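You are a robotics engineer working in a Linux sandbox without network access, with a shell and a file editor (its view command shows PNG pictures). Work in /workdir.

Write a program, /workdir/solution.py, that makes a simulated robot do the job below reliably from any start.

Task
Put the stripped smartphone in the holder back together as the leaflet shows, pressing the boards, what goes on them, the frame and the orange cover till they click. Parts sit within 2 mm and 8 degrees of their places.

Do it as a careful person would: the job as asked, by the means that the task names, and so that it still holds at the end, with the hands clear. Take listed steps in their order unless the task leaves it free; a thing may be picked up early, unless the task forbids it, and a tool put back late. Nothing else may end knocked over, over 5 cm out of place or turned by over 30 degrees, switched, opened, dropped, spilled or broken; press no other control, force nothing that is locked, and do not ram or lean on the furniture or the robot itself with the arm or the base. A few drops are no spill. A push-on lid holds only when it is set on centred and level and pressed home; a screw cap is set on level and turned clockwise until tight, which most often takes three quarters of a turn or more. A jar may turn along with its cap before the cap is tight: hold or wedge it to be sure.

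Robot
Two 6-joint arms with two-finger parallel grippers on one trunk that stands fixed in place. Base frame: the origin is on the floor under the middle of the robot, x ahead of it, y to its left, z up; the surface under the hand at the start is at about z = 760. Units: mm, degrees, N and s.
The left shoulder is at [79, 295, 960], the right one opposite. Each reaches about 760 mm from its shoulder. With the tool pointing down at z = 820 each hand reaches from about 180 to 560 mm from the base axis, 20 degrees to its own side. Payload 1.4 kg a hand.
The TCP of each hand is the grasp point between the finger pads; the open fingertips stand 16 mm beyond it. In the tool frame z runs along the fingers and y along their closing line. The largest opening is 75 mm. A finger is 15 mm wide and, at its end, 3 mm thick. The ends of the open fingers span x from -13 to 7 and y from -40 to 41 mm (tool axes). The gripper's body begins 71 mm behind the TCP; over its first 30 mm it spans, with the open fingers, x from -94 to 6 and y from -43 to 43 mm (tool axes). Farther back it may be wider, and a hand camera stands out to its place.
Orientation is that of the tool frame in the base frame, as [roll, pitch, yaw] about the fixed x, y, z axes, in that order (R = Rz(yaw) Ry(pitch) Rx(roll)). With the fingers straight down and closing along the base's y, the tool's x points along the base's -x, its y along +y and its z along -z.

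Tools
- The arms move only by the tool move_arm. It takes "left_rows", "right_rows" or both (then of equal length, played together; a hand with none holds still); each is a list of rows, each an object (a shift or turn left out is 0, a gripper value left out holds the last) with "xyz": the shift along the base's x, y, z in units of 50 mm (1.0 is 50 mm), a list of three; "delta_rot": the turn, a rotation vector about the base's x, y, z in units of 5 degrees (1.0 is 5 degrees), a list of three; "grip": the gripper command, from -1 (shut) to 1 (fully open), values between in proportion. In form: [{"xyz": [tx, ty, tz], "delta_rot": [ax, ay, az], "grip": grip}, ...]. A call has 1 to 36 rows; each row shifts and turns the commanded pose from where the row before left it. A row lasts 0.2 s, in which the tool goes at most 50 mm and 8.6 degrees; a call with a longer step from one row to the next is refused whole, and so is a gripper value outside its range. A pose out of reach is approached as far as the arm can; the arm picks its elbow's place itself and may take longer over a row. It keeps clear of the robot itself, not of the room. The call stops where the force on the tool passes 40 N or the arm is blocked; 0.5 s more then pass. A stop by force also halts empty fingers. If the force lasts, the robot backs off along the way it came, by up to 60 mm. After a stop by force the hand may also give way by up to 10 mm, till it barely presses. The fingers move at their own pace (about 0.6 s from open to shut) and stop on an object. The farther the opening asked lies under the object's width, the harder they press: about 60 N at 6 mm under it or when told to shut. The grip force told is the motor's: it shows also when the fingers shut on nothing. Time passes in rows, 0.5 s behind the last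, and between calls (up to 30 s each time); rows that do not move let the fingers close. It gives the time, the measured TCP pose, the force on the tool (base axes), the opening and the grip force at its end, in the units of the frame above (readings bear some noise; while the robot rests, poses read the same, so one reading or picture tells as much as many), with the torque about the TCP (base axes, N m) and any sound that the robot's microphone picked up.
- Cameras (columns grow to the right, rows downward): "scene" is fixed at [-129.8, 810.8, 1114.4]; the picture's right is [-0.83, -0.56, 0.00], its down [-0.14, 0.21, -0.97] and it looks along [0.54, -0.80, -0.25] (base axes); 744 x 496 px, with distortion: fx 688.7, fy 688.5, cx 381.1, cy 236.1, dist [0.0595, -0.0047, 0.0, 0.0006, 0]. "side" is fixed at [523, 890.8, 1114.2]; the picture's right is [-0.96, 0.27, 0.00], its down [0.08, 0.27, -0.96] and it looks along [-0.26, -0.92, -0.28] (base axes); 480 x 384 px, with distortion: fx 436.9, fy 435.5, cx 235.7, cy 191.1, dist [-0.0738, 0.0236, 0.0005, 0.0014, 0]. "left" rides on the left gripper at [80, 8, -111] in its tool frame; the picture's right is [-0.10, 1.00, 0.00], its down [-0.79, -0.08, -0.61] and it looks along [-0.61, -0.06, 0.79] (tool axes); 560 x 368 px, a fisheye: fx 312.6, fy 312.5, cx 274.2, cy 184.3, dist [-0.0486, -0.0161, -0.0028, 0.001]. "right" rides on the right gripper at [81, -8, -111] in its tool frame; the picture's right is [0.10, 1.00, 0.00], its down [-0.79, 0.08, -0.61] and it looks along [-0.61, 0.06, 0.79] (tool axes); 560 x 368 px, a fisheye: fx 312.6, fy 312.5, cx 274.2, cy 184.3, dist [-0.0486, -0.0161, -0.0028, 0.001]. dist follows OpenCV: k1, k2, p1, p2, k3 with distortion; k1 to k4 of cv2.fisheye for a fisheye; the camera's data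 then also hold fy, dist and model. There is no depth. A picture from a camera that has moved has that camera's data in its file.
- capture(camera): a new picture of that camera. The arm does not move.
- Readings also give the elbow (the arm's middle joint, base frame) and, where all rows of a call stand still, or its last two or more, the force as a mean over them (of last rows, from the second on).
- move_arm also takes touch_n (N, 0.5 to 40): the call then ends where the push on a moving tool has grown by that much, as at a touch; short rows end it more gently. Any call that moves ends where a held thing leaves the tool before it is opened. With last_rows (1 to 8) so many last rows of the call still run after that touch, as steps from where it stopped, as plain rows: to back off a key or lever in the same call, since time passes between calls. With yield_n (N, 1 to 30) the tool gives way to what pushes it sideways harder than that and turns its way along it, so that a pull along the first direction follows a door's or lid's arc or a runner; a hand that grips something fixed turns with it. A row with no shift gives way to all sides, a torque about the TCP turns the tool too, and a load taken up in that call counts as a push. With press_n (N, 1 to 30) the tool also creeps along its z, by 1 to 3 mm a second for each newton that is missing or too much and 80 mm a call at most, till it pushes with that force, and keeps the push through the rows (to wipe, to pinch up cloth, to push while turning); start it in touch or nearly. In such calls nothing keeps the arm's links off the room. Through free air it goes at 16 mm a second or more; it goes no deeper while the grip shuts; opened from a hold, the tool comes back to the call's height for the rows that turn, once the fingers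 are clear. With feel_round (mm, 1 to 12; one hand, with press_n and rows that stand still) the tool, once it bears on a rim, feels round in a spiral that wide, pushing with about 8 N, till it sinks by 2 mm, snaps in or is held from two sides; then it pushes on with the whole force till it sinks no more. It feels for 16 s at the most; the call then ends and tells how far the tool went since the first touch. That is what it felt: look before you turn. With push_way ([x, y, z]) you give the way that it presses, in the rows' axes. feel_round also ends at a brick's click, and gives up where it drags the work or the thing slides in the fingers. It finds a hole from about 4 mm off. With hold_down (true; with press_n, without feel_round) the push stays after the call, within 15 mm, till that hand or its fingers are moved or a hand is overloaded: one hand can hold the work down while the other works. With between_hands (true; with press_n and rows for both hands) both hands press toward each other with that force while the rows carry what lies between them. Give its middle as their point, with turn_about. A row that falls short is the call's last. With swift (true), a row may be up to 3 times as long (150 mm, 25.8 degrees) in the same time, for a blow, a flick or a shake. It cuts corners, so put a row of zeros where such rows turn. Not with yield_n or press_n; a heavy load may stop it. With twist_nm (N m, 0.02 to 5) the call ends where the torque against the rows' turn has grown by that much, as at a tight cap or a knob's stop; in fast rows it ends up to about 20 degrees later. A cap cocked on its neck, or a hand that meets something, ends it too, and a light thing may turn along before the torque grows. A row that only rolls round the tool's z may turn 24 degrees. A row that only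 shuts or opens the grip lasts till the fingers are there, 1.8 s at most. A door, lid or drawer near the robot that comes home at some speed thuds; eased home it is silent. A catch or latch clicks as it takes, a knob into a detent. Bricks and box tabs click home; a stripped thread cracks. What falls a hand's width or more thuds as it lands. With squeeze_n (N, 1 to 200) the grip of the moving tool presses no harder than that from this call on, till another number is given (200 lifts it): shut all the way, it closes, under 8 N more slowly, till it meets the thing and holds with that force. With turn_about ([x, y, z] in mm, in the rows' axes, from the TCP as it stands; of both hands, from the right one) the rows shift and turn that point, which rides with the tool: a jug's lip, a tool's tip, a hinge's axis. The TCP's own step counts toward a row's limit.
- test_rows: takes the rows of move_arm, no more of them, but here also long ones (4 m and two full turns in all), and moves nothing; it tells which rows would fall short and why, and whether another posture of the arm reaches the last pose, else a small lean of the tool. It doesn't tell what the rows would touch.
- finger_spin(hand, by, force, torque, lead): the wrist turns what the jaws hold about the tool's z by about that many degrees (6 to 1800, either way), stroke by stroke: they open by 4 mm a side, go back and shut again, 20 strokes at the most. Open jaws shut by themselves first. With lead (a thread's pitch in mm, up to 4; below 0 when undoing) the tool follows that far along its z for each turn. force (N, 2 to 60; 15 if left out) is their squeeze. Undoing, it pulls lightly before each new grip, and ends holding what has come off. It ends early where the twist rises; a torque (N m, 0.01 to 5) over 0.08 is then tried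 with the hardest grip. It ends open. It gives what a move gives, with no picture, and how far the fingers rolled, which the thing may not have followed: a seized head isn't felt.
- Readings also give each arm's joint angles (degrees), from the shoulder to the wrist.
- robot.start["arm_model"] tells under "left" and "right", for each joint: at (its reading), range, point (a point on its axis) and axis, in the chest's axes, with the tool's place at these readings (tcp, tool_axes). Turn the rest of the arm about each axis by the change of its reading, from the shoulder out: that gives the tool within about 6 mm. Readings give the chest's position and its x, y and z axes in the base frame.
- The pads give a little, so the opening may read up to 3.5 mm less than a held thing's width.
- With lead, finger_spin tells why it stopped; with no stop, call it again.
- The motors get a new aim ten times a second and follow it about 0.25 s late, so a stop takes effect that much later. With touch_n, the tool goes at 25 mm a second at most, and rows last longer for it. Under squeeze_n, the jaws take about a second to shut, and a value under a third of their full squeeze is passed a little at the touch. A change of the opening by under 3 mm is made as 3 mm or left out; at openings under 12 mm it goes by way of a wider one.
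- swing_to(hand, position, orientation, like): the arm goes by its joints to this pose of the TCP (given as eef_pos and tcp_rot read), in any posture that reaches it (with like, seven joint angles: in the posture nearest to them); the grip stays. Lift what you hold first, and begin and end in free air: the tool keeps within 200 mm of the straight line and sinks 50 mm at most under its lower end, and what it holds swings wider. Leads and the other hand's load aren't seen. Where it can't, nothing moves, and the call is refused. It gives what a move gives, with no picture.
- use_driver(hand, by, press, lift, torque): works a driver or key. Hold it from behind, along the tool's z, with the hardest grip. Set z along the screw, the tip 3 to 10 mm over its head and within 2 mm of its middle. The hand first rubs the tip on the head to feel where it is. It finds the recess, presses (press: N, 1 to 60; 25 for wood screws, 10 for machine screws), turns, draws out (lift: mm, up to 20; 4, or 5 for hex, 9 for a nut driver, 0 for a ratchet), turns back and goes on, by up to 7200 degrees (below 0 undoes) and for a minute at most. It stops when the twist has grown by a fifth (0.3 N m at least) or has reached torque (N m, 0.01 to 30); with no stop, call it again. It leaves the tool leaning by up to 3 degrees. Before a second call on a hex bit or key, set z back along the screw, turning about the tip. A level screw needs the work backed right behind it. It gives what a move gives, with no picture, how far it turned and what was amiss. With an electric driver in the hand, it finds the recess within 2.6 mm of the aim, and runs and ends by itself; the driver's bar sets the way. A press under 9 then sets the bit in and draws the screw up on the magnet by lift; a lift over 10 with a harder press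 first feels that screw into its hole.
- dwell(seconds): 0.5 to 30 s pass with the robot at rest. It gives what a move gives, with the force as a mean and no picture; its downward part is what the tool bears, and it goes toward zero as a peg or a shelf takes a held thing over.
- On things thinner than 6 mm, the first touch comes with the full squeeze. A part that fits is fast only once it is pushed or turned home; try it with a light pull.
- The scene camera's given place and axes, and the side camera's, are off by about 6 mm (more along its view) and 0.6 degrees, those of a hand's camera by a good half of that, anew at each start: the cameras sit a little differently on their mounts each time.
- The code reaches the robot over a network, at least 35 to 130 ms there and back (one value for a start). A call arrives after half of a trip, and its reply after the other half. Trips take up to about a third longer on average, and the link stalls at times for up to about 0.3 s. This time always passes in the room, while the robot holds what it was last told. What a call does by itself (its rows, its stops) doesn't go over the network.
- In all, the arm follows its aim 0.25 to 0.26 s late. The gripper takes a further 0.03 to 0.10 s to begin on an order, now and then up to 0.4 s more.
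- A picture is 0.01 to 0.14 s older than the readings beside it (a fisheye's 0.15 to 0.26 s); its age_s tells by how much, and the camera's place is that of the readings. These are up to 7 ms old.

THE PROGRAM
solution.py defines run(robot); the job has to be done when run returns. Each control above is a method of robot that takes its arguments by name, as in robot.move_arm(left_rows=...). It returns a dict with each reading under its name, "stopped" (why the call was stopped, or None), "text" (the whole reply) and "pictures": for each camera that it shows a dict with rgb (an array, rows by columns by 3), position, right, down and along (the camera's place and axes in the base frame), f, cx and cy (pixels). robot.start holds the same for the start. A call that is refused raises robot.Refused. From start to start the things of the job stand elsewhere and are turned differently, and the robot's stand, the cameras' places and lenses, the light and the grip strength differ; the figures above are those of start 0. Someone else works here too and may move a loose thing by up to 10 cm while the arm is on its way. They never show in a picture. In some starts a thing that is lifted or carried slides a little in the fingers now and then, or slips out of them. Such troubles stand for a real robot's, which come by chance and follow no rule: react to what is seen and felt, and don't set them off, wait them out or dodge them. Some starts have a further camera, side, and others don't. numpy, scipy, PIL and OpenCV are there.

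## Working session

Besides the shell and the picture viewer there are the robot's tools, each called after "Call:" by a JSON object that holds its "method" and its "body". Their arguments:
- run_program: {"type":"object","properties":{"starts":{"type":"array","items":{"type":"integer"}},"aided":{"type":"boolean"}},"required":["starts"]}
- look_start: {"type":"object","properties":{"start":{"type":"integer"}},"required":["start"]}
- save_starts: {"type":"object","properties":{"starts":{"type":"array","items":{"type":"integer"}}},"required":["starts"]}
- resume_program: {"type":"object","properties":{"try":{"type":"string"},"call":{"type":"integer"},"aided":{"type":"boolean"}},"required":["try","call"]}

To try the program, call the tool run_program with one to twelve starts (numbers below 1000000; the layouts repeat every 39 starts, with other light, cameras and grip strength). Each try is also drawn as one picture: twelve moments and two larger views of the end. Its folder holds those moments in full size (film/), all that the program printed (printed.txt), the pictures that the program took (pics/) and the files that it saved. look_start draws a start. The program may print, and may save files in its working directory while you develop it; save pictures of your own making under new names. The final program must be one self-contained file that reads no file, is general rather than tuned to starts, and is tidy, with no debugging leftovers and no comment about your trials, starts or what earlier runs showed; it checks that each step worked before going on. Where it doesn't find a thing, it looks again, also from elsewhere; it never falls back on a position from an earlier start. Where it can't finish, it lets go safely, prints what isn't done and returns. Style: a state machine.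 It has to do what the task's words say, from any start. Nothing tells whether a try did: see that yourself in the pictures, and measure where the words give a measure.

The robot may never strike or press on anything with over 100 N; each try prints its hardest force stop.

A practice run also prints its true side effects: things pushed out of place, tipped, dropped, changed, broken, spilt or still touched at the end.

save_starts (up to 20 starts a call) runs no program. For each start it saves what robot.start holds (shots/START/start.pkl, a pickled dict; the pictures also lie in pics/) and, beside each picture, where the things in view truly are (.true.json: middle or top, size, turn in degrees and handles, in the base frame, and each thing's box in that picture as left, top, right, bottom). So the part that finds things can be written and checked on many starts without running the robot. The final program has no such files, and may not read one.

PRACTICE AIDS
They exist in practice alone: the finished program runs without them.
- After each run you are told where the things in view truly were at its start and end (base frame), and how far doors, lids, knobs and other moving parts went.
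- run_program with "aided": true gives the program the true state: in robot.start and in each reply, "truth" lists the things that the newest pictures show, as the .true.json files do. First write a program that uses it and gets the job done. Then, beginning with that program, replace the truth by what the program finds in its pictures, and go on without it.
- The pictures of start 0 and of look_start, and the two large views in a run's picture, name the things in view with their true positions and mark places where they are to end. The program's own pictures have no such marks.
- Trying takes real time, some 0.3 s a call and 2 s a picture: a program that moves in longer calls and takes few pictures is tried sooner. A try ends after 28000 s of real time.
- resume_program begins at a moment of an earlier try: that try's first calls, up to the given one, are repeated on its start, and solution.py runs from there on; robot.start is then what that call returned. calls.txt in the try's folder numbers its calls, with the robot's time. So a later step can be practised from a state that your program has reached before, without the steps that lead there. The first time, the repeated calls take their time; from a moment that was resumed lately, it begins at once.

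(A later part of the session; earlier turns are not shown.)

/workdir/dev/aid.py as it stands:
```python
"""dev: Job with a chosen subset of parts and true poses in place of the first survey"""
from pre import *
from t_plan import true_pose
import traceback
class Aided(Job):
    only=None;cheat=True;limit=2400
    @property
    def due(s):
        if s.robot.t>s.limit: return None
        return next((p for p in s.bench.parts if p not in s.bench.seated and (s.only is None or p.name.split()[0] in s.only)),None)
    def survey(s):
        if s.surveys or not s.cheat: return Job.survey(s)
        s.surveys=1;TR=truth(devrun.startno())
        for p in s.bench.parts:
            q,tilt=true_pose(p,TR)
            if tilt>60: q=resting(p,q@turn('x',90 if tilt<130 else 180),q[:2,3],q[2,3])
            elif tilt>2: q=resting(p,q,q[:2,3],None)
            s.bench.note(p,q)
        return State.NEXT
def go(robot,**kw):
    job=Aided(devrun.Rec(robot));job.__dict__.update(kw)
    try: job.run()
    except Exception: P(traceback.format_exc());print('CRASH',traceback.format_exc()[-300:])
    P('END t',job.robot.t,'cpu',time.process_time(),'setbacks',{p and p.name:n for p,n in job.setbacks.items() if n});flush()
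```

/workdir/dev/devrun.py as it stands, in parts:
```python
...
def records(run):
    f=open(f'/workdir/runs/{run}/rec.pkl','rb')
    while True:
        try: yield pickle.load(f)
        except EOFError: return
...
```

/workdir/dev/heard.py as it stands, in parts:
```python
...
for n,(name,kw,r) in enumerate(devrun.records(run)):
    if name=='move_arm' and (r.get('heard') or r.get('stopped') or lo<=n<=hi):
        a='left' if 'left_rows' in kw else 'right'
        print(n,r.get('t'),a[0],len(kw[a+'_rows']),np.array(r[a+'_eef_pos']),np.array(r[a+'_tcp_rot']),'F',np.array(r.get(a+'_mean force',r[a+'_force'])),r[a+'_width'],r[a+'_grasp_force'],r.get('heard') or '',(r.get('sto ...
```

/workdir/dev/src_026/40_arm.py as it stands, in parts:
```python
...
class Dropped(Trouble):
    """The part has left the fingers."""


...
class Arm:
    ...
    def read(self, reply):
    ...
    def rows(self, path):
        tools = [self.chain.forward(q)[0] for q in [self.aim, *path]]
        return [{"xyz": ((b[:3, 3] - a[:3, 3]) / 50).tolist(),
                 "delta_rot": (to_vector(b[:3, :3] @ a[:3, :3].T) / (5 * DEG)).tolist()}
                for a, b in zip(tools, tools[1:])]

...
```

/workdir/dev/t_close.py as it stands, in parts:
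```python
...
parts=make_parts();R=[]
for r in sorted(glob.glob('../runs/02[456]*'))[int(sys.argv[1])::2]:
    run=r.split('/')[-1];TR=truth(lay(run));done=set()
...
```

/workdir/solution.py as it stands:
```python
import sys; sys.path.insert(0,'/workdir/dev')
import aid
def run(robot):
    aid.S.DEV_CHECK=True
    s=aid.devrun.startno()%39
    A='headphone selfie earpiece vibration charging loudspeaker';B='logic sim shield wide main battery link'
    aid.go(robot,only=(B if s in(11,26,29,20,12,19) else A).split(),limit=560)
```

```bash
cd /workdir/dev; cat stops.py heard.py; cat > blk.py <<'E'
from pre import *
import glob
for r in sorted(glob.glob('../runs/02[456]*')):
    run=r.split('/')[-1]
    for i,(n,kw,rep) in enumerate(devrun.records(run)):
        if n!='move_arm' or 'refused' in rep: continue
        a='left' if 'left_rows' in kw else 'right';rows=kw[a+'_rows'];f=np.array(rep[a+'_force']);s=np.cumsum([r['xyz'] for r in rows],0)*50;d=np.cumsum([r['delta_rot'] for r in rows],0)*5
        if rep['stopped'] and 'left the' not in rep['stopped'] or f[2]>14: print(run[2:].replace('_start','/'),i,len(rows),f'd {np.linalg.norm(s[-1]):.0f} a {np.linalg.norm(d[-1]):.0f} F {f[2]:.0f}',(rep['stopped'] or '')[:150],rep.get('heard') or '')
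E
python blk.py > /tmp/o1; wc -l /tmp/o1; grep -c block /tmp/o1; grep block /tmp/o1 | cut -c1-200| head -24; grep -v block /tmp/o1 | sort -k5,5n | tail -12
```

```text
"""stops.py RUNGLOB: list stopped calls"""
import sys,glob,numpy as np,devrun
np.set_printoptions(precision=1,suppress=True,linewidth=200)
for d in sorted(glob.glob('/workdir/runs/'+sys.argv[1])):
    run=d.split('/')[-1];prev=None
    try:
      for n,(name,kw,r) in enumerate(devrun.records(run)):
        if name=='move_arm' and r.get('stopped'):
            a='left' if 'left_rows' in kw else 'right';rows=kw[a+'_rows']
            print(run,n,a,len(rows),'grip',rows[0].get('grip'),r['stopped'][:90],'| F',np.array(r[a+'_force']),'prevF',np.array(prev[a+'_force']),'q',np.array(r[a+'_joint angles']),'w',r[a+'_width'])
        if name in('move_arm','start') and 'refused' not in r: prev=r
    except Exception as e: print(run,e)
"""heard.py RUN [lo hi]: calls with sounds/stops, or all calls in a range"""
from pre import *
run=sys.argv[1];lo,hi=(int(sys.argv[2]),int(sys.argv[3])) if len(sys.argv)>2 else (0,-1)
for n,(name,kw,r) in enumerate(devrun.records(run)):
    if name=='move_arm' and (r.get('heard') or r.get('stopped') or lo<=n<=hi):
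        a='left' if 'left_rows' in kw else 'right'
        print(n,r.get('t'),a[0],len(kw[a+'_rows']),np.array(r[a+'_eef_pos']),np.array(r[a+'_tcp_rot']),'F',np.array(r.get(a+'_mean force',r[a+'_force'])),r[a+'_width'],r[a+'_grasp_force'],r.get('heard') or '',(r.get('stopped') or '')[:70])
81 /tmp/o1
20
4/25 302 4 d 45 a 7 F 2 stopped in row 4 (left hand): the arm was blocked (hand on something outside); the commanded pose is now the measured one 
4/25 320 4 d 43 a 7 F 3 stopped in row 4 (left hand): the arm was blocked (hand on something outside); the commanded pose is now the measured one 
4/8 151 4 d 45 a 7 F 4 stopped in row 4 (left hand): the arm was blocked (hand on something outside); the commanded pose is now the measured one snap
6/12 81 6 d 123 a 20 F 1 stopped in row 6 (left hand): the arm was blocked (hand on something outside); the commanded pose is now the measured one snap
6/12 251 6 d 132 a 22 F 4 stopped in row 6 (left hand): the arm was blocked (hand on something outside); the commanded pose is now the measured one 
6/12 267 8 d 175 a 29 F 2 stopped in row 8 (left hand): the arm was blocked (hand on something outside); the commanded pose is now the measured one snap
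6/12 334 4 d 48 a 8 F 4 stopped in row 4 (left hand): the arm was blocked (hand on something outside); the commanded pose is now the measured one 
6/12 362 4 d 47 a 7 F 5 stopped in row 4 (left hand): the arm was blocked (hand on something outside); the commanded pose is now the measured one snap
6/19 90 4 d 51 a 8 F 4 stopped in row 4 (left hand): the arm was blocked (hand on something outside); the commanded pose is now the measured one 
6/19 119 4 d 51 a 8 F 3 stopped in row 4 (left hand): the arm was blocked (hand on something outside); the commanded pose is now the measured one snap
6/19 178 6 d 116 a 19 F 3 stopped in row 6 (left hand): the arm was blocked (hand on something outside); the commanded pose is now the measured one snap
6/19 262 4 d 46 a 8 F 4 stopped in row 4 (left hand): the arm was blocked (hand on something outside); the commanded pose is now the measured one 
6/19 321 2 d 6 a 1 F -1 stopped in row 2 (left hand): the arm was blocked (hand on something outside); the commanded pose is now the measured one 
6/19 365 4 d 41 a 6 F 4 stopped in row 4 (left hand): the arm was blocked (hand on something outside); the commanded pose is now the measured one 
6/19 395 4 d 41 a 6 F 3 stopped in row 4 (left hand): the arm was blocked (hand on something outside); the commanded pose is now the measured one 
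6/20 198 4 d 36 a 5 F 3 stopped in row 4 (left hand): the arm was blocked (hand on something outside); the commanded pose is now the measured one 
6/20 217 12 d 145 a 20 F 5 stopped in row 1 (left hand): the arm was blocked (hand on something outside); the commanded pose is now the measured one 
6/29 116 4 d 41 a 6 F 6 stopped in row 4 (left hand): the arm was blocked (hand on something outside); the commanded pose is now the measured one 
6/29 220 7 d 168 a 27 F 6 stopped in row 1 (left hand): the arm was blocked (hand on something outside); the commanded pose is now the measured one 
6/29 271 4 d 39 a 5 F 2 stopped in row 4 (left hand): the arm was blocked (hand on something outside); the commanded pose is now the measured one snap
6/29 218 6 d 99 a 16 F 22  
6/20 215 7 d 103 a 16 F 22  
6/19 261 6 d 109 a 18 F 22  
6/12 361 6 d 112 a 18 F 22  
6/19 118 6 d 112 a 18 F 23  
6/19 89 6 d 112 a 18 F 22  
6/12 333 6 d 116 a 19 F 22  
4/25 169 7 d 117 a 19 F 20  snap
4/25 319 7 d 118 a 19 F 20  
4/25 301 7 d 120 a 20 F 19  
4/8 150 7 d 125 a 21 F 20  
6/19 408 7 d 141 a 24 F 23  snap
```

```bash
cd /workdir/dev; python heard.py 026_start20 193 222 | cut -c1-150; echo; python heard.py 026_start19 172 184 | cut -c1-150 | sed -n 1,30p; grep -n -A32 "== INSERT sim" ../runs/026_start20/log.txt | head -50 | cut -c1-140
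```

```text
71 91.0 l 6 [509.1  76.3 797.9] [175.8   1.8 -89.1] F [-0.7  0.2 22.2] 48.8 42.8 snap 
121 148.6 l 6 [520.9  68.7 798.6] [ 177.5   16.9 -178.7] F [-0.9  0.6 21.7] 13.8 44.2 snap 
122 150.1 l 5 [525.7  66.2 803.1] [ 178.3   18.  -178.3] F [ 0.9 -0.4  2.3] 13.8 44.5 pop 
123 151.2 l 3 [524.5  67.  803.4] [ 178.1   17.6 -178.3] F [-2.28  0.9   0.57] 17.7 0.0 snap 
194 233.6 l 4 [502.2  62.8 801.9] [176.6   1.7 -88.6] F [ 6.4 -4.4  6.8] 13.8 41.9  
195 234.8 l 3 [499.7  59.9 801.7] [176.4   1.6 -88.7] F [-1.1  1.1  6.1] 13.8 41.8  
197 236.7 l 6 [496.8  61.7 798.4] [176.4   2.6 -88.7] F [-2.5  2.8 22.9] 13.8 42.3  
198 238.2 l 4 [499.8  59.7 802.3] [176.4   1.4 -88.3] F [ 4.2 -1.2  3. ] 13.8 41.7  stopped in row 4 (left hand): the arm was blocked (hand on somethi
199 239.1 l 2 [500.1  59.9 802. ] [176.6   1.4 -88.4] F [ 1.8 -0.5  5.3] 13.8 41.5  
200 240.3 l 3 [499.   59.9 801.3] [176.5   1.5 -88.5] F [ 2.05 -0.98  3.37] 18.2 1.4  
201 242.4 l 8 [496.8  63.  808.7] [176.1   2.5 -88.7] F [ 3.2 -0.7  0.4] 17.9 0.1  
202 244.6 l 7 [496.   63.1 808.5] [175.9   2.6 -88.7] F [ 1.6  -0.6  -0.07] 55.0 0.1  
204 248.4 l 15 [490.3  71.8 823.3] [ 176.9   13.2 -172.7] F [ 3.  -1.5 -0.3] 75.0 0.1  
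205 249.7 l 4 [499.2  64.7 845.1] [ 178.5   13.6 -172.5] F [ 4.3 -1.4  0.7] 75.0 0.0  
207 254.1 l 15 [503.1  64.3 818.6] [177.8   2.6 -89.1] F [-5.3  2.5  0. ] 0.0 25.9  
209 255.3 l 3 [499.6  65.7 809.1] [176.8   1.5 -89.2] F [-1.8  0.3  0.6] 0.0 25.3  
210 256.5 l 3 [499.7  67.2 806.8] [176.6   1.7 -88.9] F [-2.2  0.5  0.5] 0.0 25.9  
211 257.7 l 3 [499.8  67.4 806.6] [176.6   1.6 -88.8] F [-6.3  2.2  0.3] 0.0 25.7  
212 258.8 l 3 [499.7  66.9 807.1] [176.6   1.6 -88.8] F [-0.5  0.2  0. ] 0.0 25.7  
213 260.0 l 3 [500.9  67.4 807.7] [176.7   1.6 -88.7] F [-1.5 -0.9 -0.1] 0.0 25.1  
214 261.6 l 5 [501.6  66.3 806.3] [177.1   1.1 -88.7] F [ 1.3 -0.8  1.2] 0.0 25.6  
215 263.5 l 7 [498.   68.4 802.5] [176.6   2.  -89. ] F [-1.8  1.5 22.3] 0.0 25.7  
216 264.9 l 4 [495.1  71.1 796. ] [175.9   2.5 -88.9] F [ 0.6 -0.7 30.5] 0.0 25.7  
217 265.6 l 12 [499.6  63.6 805.7] [176.7   0.2 -88.7] F [ 1.9 -0.7  4.6] 0.0 26.2  stopped in row 1 (left hand): the arm was blocked (hand on somethi
218 267.4 l 6 [493.1  70.6 808.4] [175.3   2.4 -88.9] F [ 0.1 -0.7 -1.2] 0.0 26.1  
219 269.2 l 6 [498.5  81.8 828.7] [ 176.     2.4 -107.1] F [-4.4  1.1 -0.5] 75.0 0.1  
221 273.4 l 17 [490.5  79.7 822.2] [178.6  12.9 153.3] F [-2.   1.3 -0.8] 75.0 0.1  
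222 274.7 l 4 [501.   67.9 844.7] [-180.    12.8  153.2] F [-5.7  2.6 -0.1] 75.0 0.2  

90 117.8 l 4 [558.5  71.5 805. ] [178.1 -34.7 -93. ] F [-0.2  0.5  3.5] 49.1 49.9  stopped in row 4 (left hand): the arm was blocked (hand on somethin
119 149.0 l 4 [558.8  71.8 804.3] [177.9 -33.9 -92.9] F [-4.7 -0.5  3. ] 49.1 50.6 snap stopped in row 4 (left hand): the arm was blocked (hand on som
172 220.2 l 2 [570.   60.5 802.1] [173.   32.7 173.3] F [6.3 0.9 2.7] 13.7 50.5  
173 221.2 l 2 [570.1  62.  801.5] [172.7  32.6 173.2] F [-0.6  2.7  2.9] 13.7 50.1  
175 222.9 l 4 [569.7  62.7 800.9] [178.   28.7 175.8] F [-3.9  3.8  3.5] 13.7 49.8  
176 224.1 l 3 [572.1  66.8 801.3] [177.8  28.8 176.5] F [-0.7  0.4  4.8] 13.7 50.7  
178 226.6 l 6 [572.9  66.1 801. ] [178.   29.1 176.7] F [1.5 0.2 3.4] 13.7 50.2 snap stopped in row 6 (left hand): the arm was blocked (hand on someth
179 227.6 l 2 [571.6  65.4 801.8] [178.   28.7 176.6] F [-6.3  3.7  2.5] 13.7 49.8 pop 
180 228.8 l 3 [572.   66.9 801.4] [177.8  28.8 176.7] F [-1.03  0.45  2.27] 17.9 0.8  
181 231.1 l 8 [564.1  70.2 807.4] [177.1  26.7 176.2] F [-2.1  1.  -0.7] 17.9 0.0  
182 233.3 l 7 [564.   69.7 807.6] [177.1  26.7 176.2] F [ 2.07 -0.99 -0.38] 55.0 0.0  
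184 236.6 l 12 [561.3  80.7 817.1] [-179.5   26.8  115.9] F [-0.4  0.6 -0.4] 74.9 0.0  
262 330.4 l 4 [548.1  66.  801.3] [178.1  27.6 176.3] F [-0.7  0.4  4.4] 12.9 50.1  stopped in row 4 (left hand): the arm was blocked (hand on somethi
321 400.3 l 2 [550.7  65.5 800.6] [-175.4   38.6  179.8] F [ 0.8 -0.1 -0.7] 12.9 50.0  stopped in row 2 (left hand): the arm was blocked (hand on some
365 455.3 l 4 [547.5  67.6 802.1] [179.4  14.8 175.2] F [0.8 0.8 3.9] 12.9 50.0  stopped in row 4 (left hand): the arm was blocked (hand on something 
395 488.7 l 4 [548.7  65.4 803.6] [176.9  16.8 173.5] F [ 2.3 -1.9  3.3] 12.9 50.3  stopped in row 4 (left hand): the arm was blocked (hand on somethi
408 507.5 l 7 [543.9  67.5 798.7] [-178.7   27.5  117.4] F [-2.   1.2 23.1] 0.0 38.0 snap 
39:== INSERT sim reader t 122.2 cpu 9
40-  q [27.57 58.41 52.68 53.42 99.62 27.53]
41-  held share 0.80 like 0.45 [-0.17  0.05  0.12  0.35  0.53 -0.48]
42-  landed 6 [ 0.3  -0.31  2.04] -> [ 0.59 -0.88  0.14] yaw -0.3
43-  dragged 0 [-0.5   0.57  2.18]
44-  dragged 1 [-0.87  2.37]
45-  cornered [-1. -1.] [-1.09  0.48  0.07] yaw -0.4
46-  level [ 0.47 -0.77  0.73  0.75 -0.71  0.07]
47-  pressed [-0.9  0.6 21.7] True [-3.72  3.63 -5.54]
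48-  opened 2.6
49-== CHECK sim reader t 153.4 cpu 9
50-  check share 0.88 like 0.80 [-0.01 -0.29  0.13 -0.03 -0.44  0.93]
51-== NEXT sim reader t 158.7 cpu 10
52-== PLAN shield can t 158.7 cpu 10
53-  hold ('left', 0, 90, 0) -1.3 (0, 0) False
54-== PICK shield can t 158.7 cpu 11
55-  spot 2.27 [ 0.    0.47  0.    0.    0.   -3.36]
56-  near share 0.73 like 0.69 [ 0.07  0.24  0.    0.    0.   -0.39]
57-  near share 0.80 like 0.65 [-0.06 -0.01 -0.    0.   -0.   -0.49]
58-  at grasp 2 [-0.59  0.46  0.38  0.07 -0.21 -0.4 ] [ 15.73  26.78 118.72  38.26  90.55 106.49]
59-  held share 0.74 like 0.46 [ 0.    0.04  1.36 -0.94 -0.11  0.28]
60-  shut -1.2 out 0.42 2.1
61-  near share 0.73 like 0.69 [0.09 0.   0.   0.   0.   0.88]
62-  at grasp 0 [-0.29 -0.79  0.33  0.28 -0.2   0.49] [ 15.7   26.82 118.66  38.09  90.51 106.47]
63-  held share 0.77 like 0.47 [-0.    0.04  2.01 -0.36 -0.02  0.05]
64-  shut -1.2 out -0.05 2.1
65-  near share 0.73 like 0.65 [-0.08  0.03 -0.    0.   -0.   -0.89]
66-  at grasp 2 [ 0.05  0.46  0.07  0.07 -0.09 -1.04] [ 15.72  26.74 118.68  38.28  90.37 107.07]
67-  held share 0.54 like 0.61 [-0.    0.05  2.33  0.    0.02 -0.06]
68-  shut -1.0 out -0.05 2.1
69-  near share 0.84 like 0.66 [-0.5  -0.18 -0.    0.    0.    1.89]
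70-  at grasp 0 [ 0.14 -0.81 -0.19  0.05 -0.1   0.89] [ 15.72  26.76 118.55  38.42  90.34 107.08]
71-  held share 0.75 like 0.51 [-0.    0.04  1.61 -1.1   0.08 -0.16]
```

```bash
cd /workdir/dev; cat > pops.py <<'E'
from pre import *
import glob,re
for r in sorted(glob.glob('../runs/'+sys.argv[1])):
    run=r.split('/')[-1];ev=[(float(m[3]),m[1],m[2]) for m in re.finditer(r'== (\w+) (\w+).*? t ([\d.]+)',open(r+'/log.txt').read())];out=[]
    for i,(n,kw,rep) in enumerate(devrun.records(run)):
        if rep.get('heard'):
            e=[e for e in ev if e[0]<rep['t']][-1];out.append(f"{e[2][:5]}:{e[1][:3].lower()}:{rep['heard']}"+('!' if rep['stopped'] else '')+(f'@{i}' if rep['heard']!='snap' else ''))
    print(run[1:].replace('_start','/'),*out)
E
python pops.py '02[456]*'; grep -h -A12 "== INSERT \(wide\|main\|loud\)" ../runs/02[456]*/log.txt | grep -v "dragged\| q \|held share" | cut -c1-100 | head -70
```

```text
24/1
24/10
24/13 charg:ins:snap louds:ins:snap
24/17
24/23
24/25 logic:ins:snap shiel:ins:snap
24/27 logic:pre:snap shiel:ins:snap
24/28 logic:pre:snap wide:ins:snap main:ins:snap
24/4
24/5
24/8 logic:ins:snap sim:ins:snap! main:ins:snap
24/9
25/1
25/17
25/27
25/4
25/5
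25/9
26/11 logic:ins:snap sim:ins:snap shiel:ins:snap
26/12 logic:ins:snap! sim:pre:snap! shiel:ins:snap!
26/14
26/15
26/18
26/19 logic:ins:snap! sim:ins:snap! sim:ins:pop@179 shiel:pre:snap
26/20 logic:ins:snap sim:ins:snap sim:ins:pop@122 sim:ins:snap
26/24
26/26 logic:ins:snap sim:ins:snap shiel:pre:snap wide:ins:snap
26/29 logic:ins:snap sim:ins:snap! shiel:ins:snap shiel:ins:pop@309
26/3
26/38
== INSERT loudspeaker t 128.2 cpu 11
    BAY 0N mid [-0.38 -2.46 -0.87 -0.08 -0.24 -0.3 ] corner None tips z 2.21 model [ 0.73 -0.46 -0.6
    BAY 4N mid [-0.37 -2.44 -0.93 -0.06 -0.24 -0.3 ] corner None tips z 2.16 model [ 0.6   0.08 -1.3
    BAY 8N mid [-0.35 -2.44 -1.02 -0.03 -0.18 -0.3 ] corner None tips z 2.08 model [ 0.36  0.35 -2.3
  depth [-0.91 -0.96 -1.04] ray [-0.05 -0.75 -0.66] lean 20 axis 0 bearing -90
  WAY [-1.  1.]
  landed 4 [0.24 0.43 2.93] -> [-1.47 -1.03  0.14] yaw 0.2
    cornered mid [-0.96 -0.06  1.26 -3.25 -5.75  0.3 ] corner [-0.95 -0.12  0.15] tips z 2.51 model 
--
== INSERT wide camera t 251.9 cpu 16
    BAY 0N mid [ 1.91  0.48  5.65 -0.09 -0.29  0.11] corner None tips z 8.2 model [ 3.38 -1.37  4.48
    BAY 4N mid [-3.31  4.47 -0.43  0.88  0.9   0.14] corner None tips z 2.08 model [-2.25  2.71 -2.3
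    BAY 8N mid [-3.22  4.54 -0.62  0.96  0.95  0.15] corner None tips z 1.88 model [-2.83  2.86 -3.4
  depth [ 5.62 -0.58 -0.79] ray [ 0.76 -0.05 -0.65] lean 20 axis 1 bearing 0
  WAY [-1.  1.]
  landed 2 [-0.67  0.34  2.91] -> [-1.12 -0.28 -1.35] yaw 0.7
    cornered mid [-0.   -1.25 -0.21 -7.64 -7.71  0.01] corner [ 0.09 -1.34 -1.54] tips z 2.96 model 
--
== INSERT wide camera t 159.7 cpu 13
    BAY 0N mid [-1.43  0.22  0.28  0.12 -0.13 -0.04] corner None tips z 2.92 model [-1.46 -0.32  0.0
    BAY 4N mid [-1.43  0.14  0.22  0.17 -0.18 -0.03] corner None tips z 2.84 model [-1.46 -0.21 -0.2
    BAY 8N mid [-1.49  0.12  0.16  0.13 -0.12 -0.  ] corner None tips z 2.79 model [-1.39  0.73 -0.9
  depth [0.26 0.19 0.14] ray [ 0.56 -0.07 -0.82] lean 0 axis 1 bearing 0
  WAY [1. 1.]
  landed 1 [ 0.47 -0.2   3.69] -> [-0.05 -0.07  1.37] yaw -0.7
    cornered mid [ 0.62 -0.89  1.77 -7.73  8.34  0.  ] corner [ 0.52 -0.98  0.38] tips z 3.46 model 
--
== INSERT main camera t 303.5 cpu 20
    BAY 0N mid [-0.9  -0.44 -0.2   0.03 -0.   -0.17] corner None tips z 2.9 model [-0.92 -0.11 -0.6 
    BAY 4N mid [ 1.97 -1.84 -0.72 -0.27 -0.66 -0.18] corner None tips z 2.26 model [ 2.62 -1.02 -1.2
    BAY 8N mid [ 1.93 -1.75 -0.93 -0.24 -0.65 -0.2 ] corner None tips z 2.06 model [ 2.52 -0.78 -1.9
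  depth [-0.2  -0.82 -1.02] ray [ 0.54 -0.07 -0.84] lean 0 axis 1 bearing 0
  WAY [1. 1.]
  landed 5 [ 0.22 -0.09  2.76] -> [-0.75  1.55 -0.33] yaw -0.3
    cornered mid [ 0.24 -0.3   1.42 -6.09  6.49 -0.24] corner [ 0.19 -0.39  0.12] tips z 2.63 model 
--
== INSERT main camera t 343.8 cpu 17
  landed 5 [ 0.64 -0.31  3.7 ] -> [-0.31 -0.1  -1.43] yaw 0.3
  cornered [-1.  1.] [-0.2  -0.35 -1.28] yaw 0.5
  level [-0.48  0.51 -0.47 -0.51 -0.7  -0.22]
  pressed [-2.9  0.1 21.4] True [-2.77  1.92 -8.52]
  opened 2.9
== CHECK main camera t 379.9 cpu 18
== NEXT main camera t 379.9 cpu 18
== FINISH None t 379.9 cpu 18
--
== INSERT wide camera t 480.0 cpu 27
  settled 3.21
  landed 5 [ 0.56 -0.22  3.89] -> [-3.22  1.63 -2.35] yaw 0.7
  (bench share 0.44 175.45 call 407 )
  settled 2.18
  landed 2 [ 1.13 -1.06  4.02] -> [-2.02 -0.05 -1.33] yaw 0.8
  settled 1.46
  landed 5 [ 2.08 -0.79  3.43] -> [-1.32  0.48 -0.58] yaw 0.6
  cornered [-1.  1.] [-0.1   1.84 -0.72] yaw 0.4
--
== INSERT wide camera t 536.8 cpu 35
  settled 0.02
  landed 1 [-0.01  0.02  4.09] -> [ 0.7  -0.72 -0.3 ] yaw -0.6
  cornered [1. 1.] [ 3.37 -0.71 -0.78] yaw 0.0
  landed 3 [-0.38  0.3   3.38] -> [0.1  0.46 1.26] yaw 0.7
  cornered [-1.  1.] [-3.53 -1.03  0.35] yaw 0.4
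--
== INSERT wide camera t 508.3 cpu 30
  landed 2 [-0.17 -0.07  3.09] -> [-1.05  1.2   0.6 ] yaw 0.4
  cornered [-1.  1.] [-0.58 -0.83  0.6 ] yaw 0.4
  level [ 0.14 -0.11  1.07 -1.18 -0.15  0.08]
  pressed [-2.8  1.6 22.7] True [-1.69  0.1  -3.02]
  opened 2.9
== CHECK wide camera t 536.3 cpu 30
```

```bash
cd /workdir/runs; grep -H -B3 "slipped" 02[1-6]*/log.txt | grep "==\|TROUBLE" | cut -c1-210 | sed 's/log.txt//' | head -40; grep -h "END t" 02[3-6]*/log.txt | awk '{s+=$3} END {print s, NR}'; grep -h "== \(INSERT\|LAY_DOWN\)" 02[3-6]*/log.txt | wc -l; cat 026_start29/printed.txt | tail -5; ls 026_start29
```

```text
18287.2 42
184
Not done: headphone module, selfie camera, earpiece, vibration motor, charging board, wide camera, main camera, loudspeaker, battery, link strip, connector clip, mid frame, rear cover
calls.txt
film
film.png
log.txt
pics
printed.txt
rec.pkl
solution.py
views2.pkl
```

```bash
cd /workdir/runs; grep -l "left the" */calls.txt | head; grep -h "left the" */calls.txt | cut -c1-200 | head -5; head -5 026_start29/calls.txt; cd ../dev; python stops.py '0*' 2>/dev/null | grep -v blocked | cut -c1-170 | head -20
```

```text
1 2.6 s move_arm
2 5.3 s move_arm
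3 9.4 s move_arm
4 9.5 s capture
5 11.5 s move_arm
003_start1 [Errno 2] No such file or directory: '/workdir/runs/003_start1/rec.pkl'
004_start0 [Errno 2] No such file or directory: '/workdir/runs/004_start0/rec.pkl'
005_start0 [Errno 2] No such file or directory: '/workdir/runs/005_start0/rec.pkl'
006_start2 [Errno 2] No such file or directory: '/workdir/runs/006_start2/rec.pkl'
007_start28 [Errno 2] No such file or directory: '/workdir/runs/007_start28/rec.pkl'
008_start17 [Errno 2] No such file or directory: '/workdir/runs/008_start17/rec.pkl'
008_start4 [Errno 2] No such file or directory: '/workdir/runs/008_start4/rec.pkl'
008_start6 [Errno 2] No such file or directory: '/workdir/runs/008_start6/rec.pkl'
009_start28 [Errno 2] No such file or directory: '/workdir/runs/009_start28/rec.pkl'
009_start4 [Errno 2] No such file or directory: '/workdir/runs/009_start4/rec.pkl'
011_start32 49 left 22 grip 1.0 stopped in row 22 (left hand): the force on the tool passed its limit at 40 N (the reading | F [-2.2 -0.9  1.4] prevF [-1.  -0.7  1.6] q [
012_start27 325 left 12 grip None stopped in row 7 (left hand): the force on the tool passed its limit at 43 N (the readings | F [0.9 0.6 1.7] prevF [ 4.7 19.4 24. ] q [ 
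012_start32 204 left 17 grip -0.2773333333333333 stopped in row 12 (left hand): the force on the tool passed its limit at 40 N (the reading | F [-1.9  2.8 -0.1] prevF [ 2
012_start32 283 left 13 grip -0.3626666666666667 stopped in row 8 (left hand): the force on the tool passed its limit at 40 N (the readings | F [-0.7  0.9 -0.6] prevF [ 0
018_start32 449 right 3 grip None stopped in row 3 (right hand): it sank and bears again, or is held from two sides; the com | F [-2.6  0.  -0.3] prevF [-0.5  0.9  1.1] q
019_start32 75 right 12 grip None stopped in row 6 (right hand): the force on the tool passed its limit at 53 N (the reading | F [0.1 0.2 2.1] prevF [-2.1 -2.9 20.6] q [4
020_start4 287 left 3 grip None stopped in row 3 (left hand): the force on the tool passed its limit at 40 N (the readings | F [-0.8 -0.9  1.7] prevF [-4.8 -8.3 32.9] q [
021_start8 179 right 3 grip None stopped in row 3 (right hand): the held thing left the tool; the commanded pose is now the | F [ 1.3  0.5 -0.2] prevF [ 0.5 -0.2  0.7] q 
023_start44 193 right 3 grip None stopped in row 3 (right hand): the force on the tool passed its limit at 40 N (the reading | F [-0.1 -0.2 -0.6] prevF [-2.4 -0.8 -1.6] q
023_start46 297 right 7 grip -1.0 stopped in row 1 (right hand): the force on the tool passed its limit at 40 N (the reading | F [ 2.8  1.3 -0.6] prevF [ 0.4 -0.3 -0.2] q
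```

```bash
cd /workdir/dev; grep -l -i "rub" *.py ../runs/02[45]*/solution.py 2>/dev/null | head -3; grep -n -i -A32 "def rub" exp*.py | head -70; grep -h -i "rub" ../runs/024*/log.txt | cut -c1-170 | head -50
```

```text
exp1.py
  RUB [-1.  1.] [[-1.5, 2.3, -0.5], [-7.5, 7.2, -1.9]] seen [-6.73  6.92 -1.46] point [ 0.   0.  15.9] n 267
  CHK rubbed 0.64 0.64 [ 0.57  0.49  0.91  1.15 -4.61 -2.16] n [271, 273]
  RUB [-1. -1.] [[-1.5, -2.0, -0.7], [-2.8, -2.1, -0.9], [-8.2, -7.0, -1.0]] seen [-5.11 -4.97 -0.21] point [ 0.   0.  15.9] n 286
  CHK rubbed 0.64 0.68 [ 0.2   0.42 -0.07 -2.49  3.53 -2.05] n [290, 292]
  RUB [-1.  0.] [[-3.5, 0.8, -0.9], [-5.6, -0.9, -1.1]] seen [-2.94  1.63 -0.64] point [ 0.   0.  15.9] n 210
  CHK rubbed 0.78 0.89 [-0.08 -0.46 -0.9   0.38  0.15 -1.11] n [215, 217]
  RUB [ 0. -1.] [[-2.3, -2.6, -0.7], [-2.3, -3.3, -0.3], [-2.5, -3.7, -0.6], [-2.1, -9.2, -0.5]] seen [-1.36 -6.73 -0.29] point [ 0.   0.  15.9] n 187
  CHK rubbed 0.91 0.84 [ 0.23  0.55 -0.01 -0.84  0.23  0.07] n [191, 193]
  RUB [-1. -1.] [[-15.6, -13.6, -7.4]] seen [-12.86 -11.59  -6.6 ] point [ 0.   0.  15.9] n 355
  CHK rubbed 0.78 0.72 [-0.12  0.05  0.31  1.1  -1.87 -1.44] n [359, 361]
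  RUB [-0.  1.] [[0.1, 2.8, -1.8], [-0.5, 4.5, -1.7], [-0.3, 5.1, -2.0]] seen [-0.48  0.15 -0.05] point [-6.   0.  15.9] n 167
  CHK rubbed 0.80 0.88 [ 0.27 -0.25  0.36 -1.07 -1.02  0.  ] n [172, 174]
  RUB [ 1. -1.] [[3.4, -0.5, -0.4], [9.8, -4.5, 0.7]] seen [10.08 -3.32  0.85] point [-6.   0.  15.9] n 299
  CHK rubbed 0.48 0.73 [-0.41  0.11  2.33  1.63 -1.68  9.63] n [305, 307]
  RUB [ 1. -0.] [[2.8, 3.4, -2.1], [7.9, 5.2, -1.9]] seen [ 7.94  4.22 -1.3 ] point [-6.   0.  15.9] n 317
  CHK rubbed 0.36 0.52 [ 0.44 -0.03  2.33 -5.42 -5.26  1.72] n [323, 325]
  RUB [-0.  1.] [[-0.5, 3.4, -1.1], [-0.8, 4.0, -1.0], [-0.9, 4.7, -0.8], [-2.4, 11.7, -1.0]] seen [-2.28  7.25  0.36] point [ 0.   0.  15.9] n 230
  CHK rubbed 0.88 0.81 [ -0.1   -0.     1.53   0.34   0.21 -18.8 ] n [236, 238]
  RUB [0. 0.] [[-0.9, -0.3, -0.4], [-0.7, 0.2, -0.5], [-0.7, 0.2, -0.6], [-0.7, 0.2, -0.6]] seen [-0.57  0.57 -0.39] point [ 0.   0.  15.9] n 249
  CHK rubbed 0.88 0.81 [ -0.21   0.06   1.52   0.11   0.28 -19.49] n [255, 257]
  RUB [1. 1.] [[1.3, 1.8, -0.6], [1.8, 2.4, -0.7], [3.0, 3.3, -0.9], [4.8, 4.7, -0.9]] seen [ 2.23  1.93 -0.24] point [ 0.   0.  15.9] n 225
  CHK rubbed 0.74 0.73 [-0.27 -0.4   1.32 -2.16  4.62 -0.96] n [230, 232]
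  RUB [1. 1.] [[1.7, 2.1, -0.5], [2.2, 2.8, -0.7], [2.7, 3.4, -0.8], [5.2, 5.1, -0.6]] seen [3.48 3.03 0.47] point [ 0.   0.  15.9] n 379
  CHK rubbed 0.90 0.77 [ 0.19 -0.39  0.21 -1.95  0.52 -2.05] n [384, 386]
  RUB [1. 1.] [[7.1, 2.3, -1.8]] seen [ 2.61  2.08 -0.43] point [ 0.   0.  15.9] n 157
  CHK rubbed 0.68 0.80 [ 0.7   0.43  0.42  2.39 -6.05  0.71] n [161, 163]
  RUB [-1. -1.] [[-2.4, -1.4, -0.2], [-8.4, -5.9, 0.3]] seen [-5.27 -3.64  0.45] point [ 0.   0.  15.9] n 172
  CHK rubbed 0.89 0.81 [ 0.25  0.1   0.12  1.82 -4.69  0.49] n [176, 178]
  RUB [-1.  1.] [[-17.6, 4.8, -7.8]] seen [-16.14   3.33  -5.97] point [ 6.   0.  15.9] n 243
  CHK rubbed 0.82 0.62 [ 1.28  0.3  -0.2   0.47 -2.8   0.01] n [247, 249]
  RUB [1. 0.] [[0.4, 1.5, -0.5], [7.0, 0.9, 1.3]] seen [ 4.74 -0.57  0.92] point [ 6.   0.  15.9] n 148
  CHK rubbed 0.92 0.76 [-0.12 -0.58  0.29 -0.18  0.32  0.4 ] n [154, 157]
```

```bash
cd /workdir/dev; grep -n -i -B22 -A12 "'  RUB\|\"  RUB" exp1.py | cut -c1-260
```

```text
45-            point=apply(s.held,corner)
46-            if miss is not None and s.drag(point,way,short-way*miss,k%2):
47-                s.pic('cornered',goal,corner)
48-                level=pose(goal[:3,:3],apply(arm.hand,point)-goal[:3,:3]@corner-.5*UP)@inverse(s.held);stops=arm.line(level,point)
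49-                arm.bear([[*2.5*way,-5]]*len(stops),point,stops);arm.bear([[*3*way,-5]]*2,s.held[:3,3])
50-                s.pic('level',goal)
51-                arm.bear([[*-2*way,-4],[*-3.5*way,-4],[*-3.5*way,-4]],s.held[:3,3]);v,_,_=s.pic('reverse',goal)
52-                s.fit_held([v],.5)
53-            if arm.clicked: s.bench.poses[part]=s.let_go(2.5);return State.CHECK
54-            arm.lift(part.rim+5)
55-        # level drop with a known miss, then rub
56-        off=hold.ways[0]*[1.0,1.2]*(-1)
57-        arm.servo(shift(*off,part.rim+1.6)@goal@inverse(s.held),(.5,.5,1.1),.7,s.held[:3,3]);arm.land(part.rim+1.6,s.held[:3,3]);s.pic('offset',goal)
58-        s.let_go(2.5);rel=s.chk('dropped')
59-        for k in range(2):
60-            if abs(rel[2])<.5 and np.abs(rel[3:5]).max()<3 and not part.clicks or arm.clicked: break
61-            a,hand,point=s.planner.press_pose(goal);hand=shift(rel[0],rel[1],rel[2])@hand
62-            s.use(a).travel(a.joints_for(shift(z=8)@hand),0);s.look();a.servo(shift(z=3.5)@hand,(1,1,1.2),1,point);a.land(3.5,point)
63-            w=-np.sign(rel[:2])*(np.abs(rel[:2])>.3);p0=apply(a.hand,point);tr=[]
64-            for f in (1.5,2.5,3.5,4.5):
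65-                a.bear([[*(f*w),-4]],point);tr.append((apply(a.hand,point)-p0))
66-                if np.linalg.norm(tr[-1][:2])>5: break
67:            v=s.look();P('  RUB',w,np.array(tr).round(1).tolist(),'seen',apply(v.hand,point)-p0,'point',point,'n',v.n)
68-            a.bear([[0,0,-3]],point)
69-            if part.clicks: s.push_home(point)
70-            a.lift(18);arm=a;rel=s.chk('rubbed')
71-        s.bench.poses[part]=goal;s.bench.seated.append(part);return State.NEXT
72-    def chk(s,label):
73-        part,goal=s.part,s.bench.seat(s.part);s.arm.grip(50,SQUEEZE)
74-        s.views=s.look_round(apply(goal,part.middle),[s.look()],2)
75-        nudges=[(x,y,0) for x,y in itertools.product((-2,0,2),repeat=2)]+[(0,0,2)]
76-        fit=best_fit(s.views,part,goal,certainty(1.5,6),nudges);rel=tw(inverse(goal)@fit.pose)
77-        for v in s.views: v.part=fit.pose
78-        P(f'  CHK {label} {fit.share:.2f} {fit.resemblance:.2f}',rel,'n',[v.n for v in s.views]);return rel
79-def go(robot,**kw):
```

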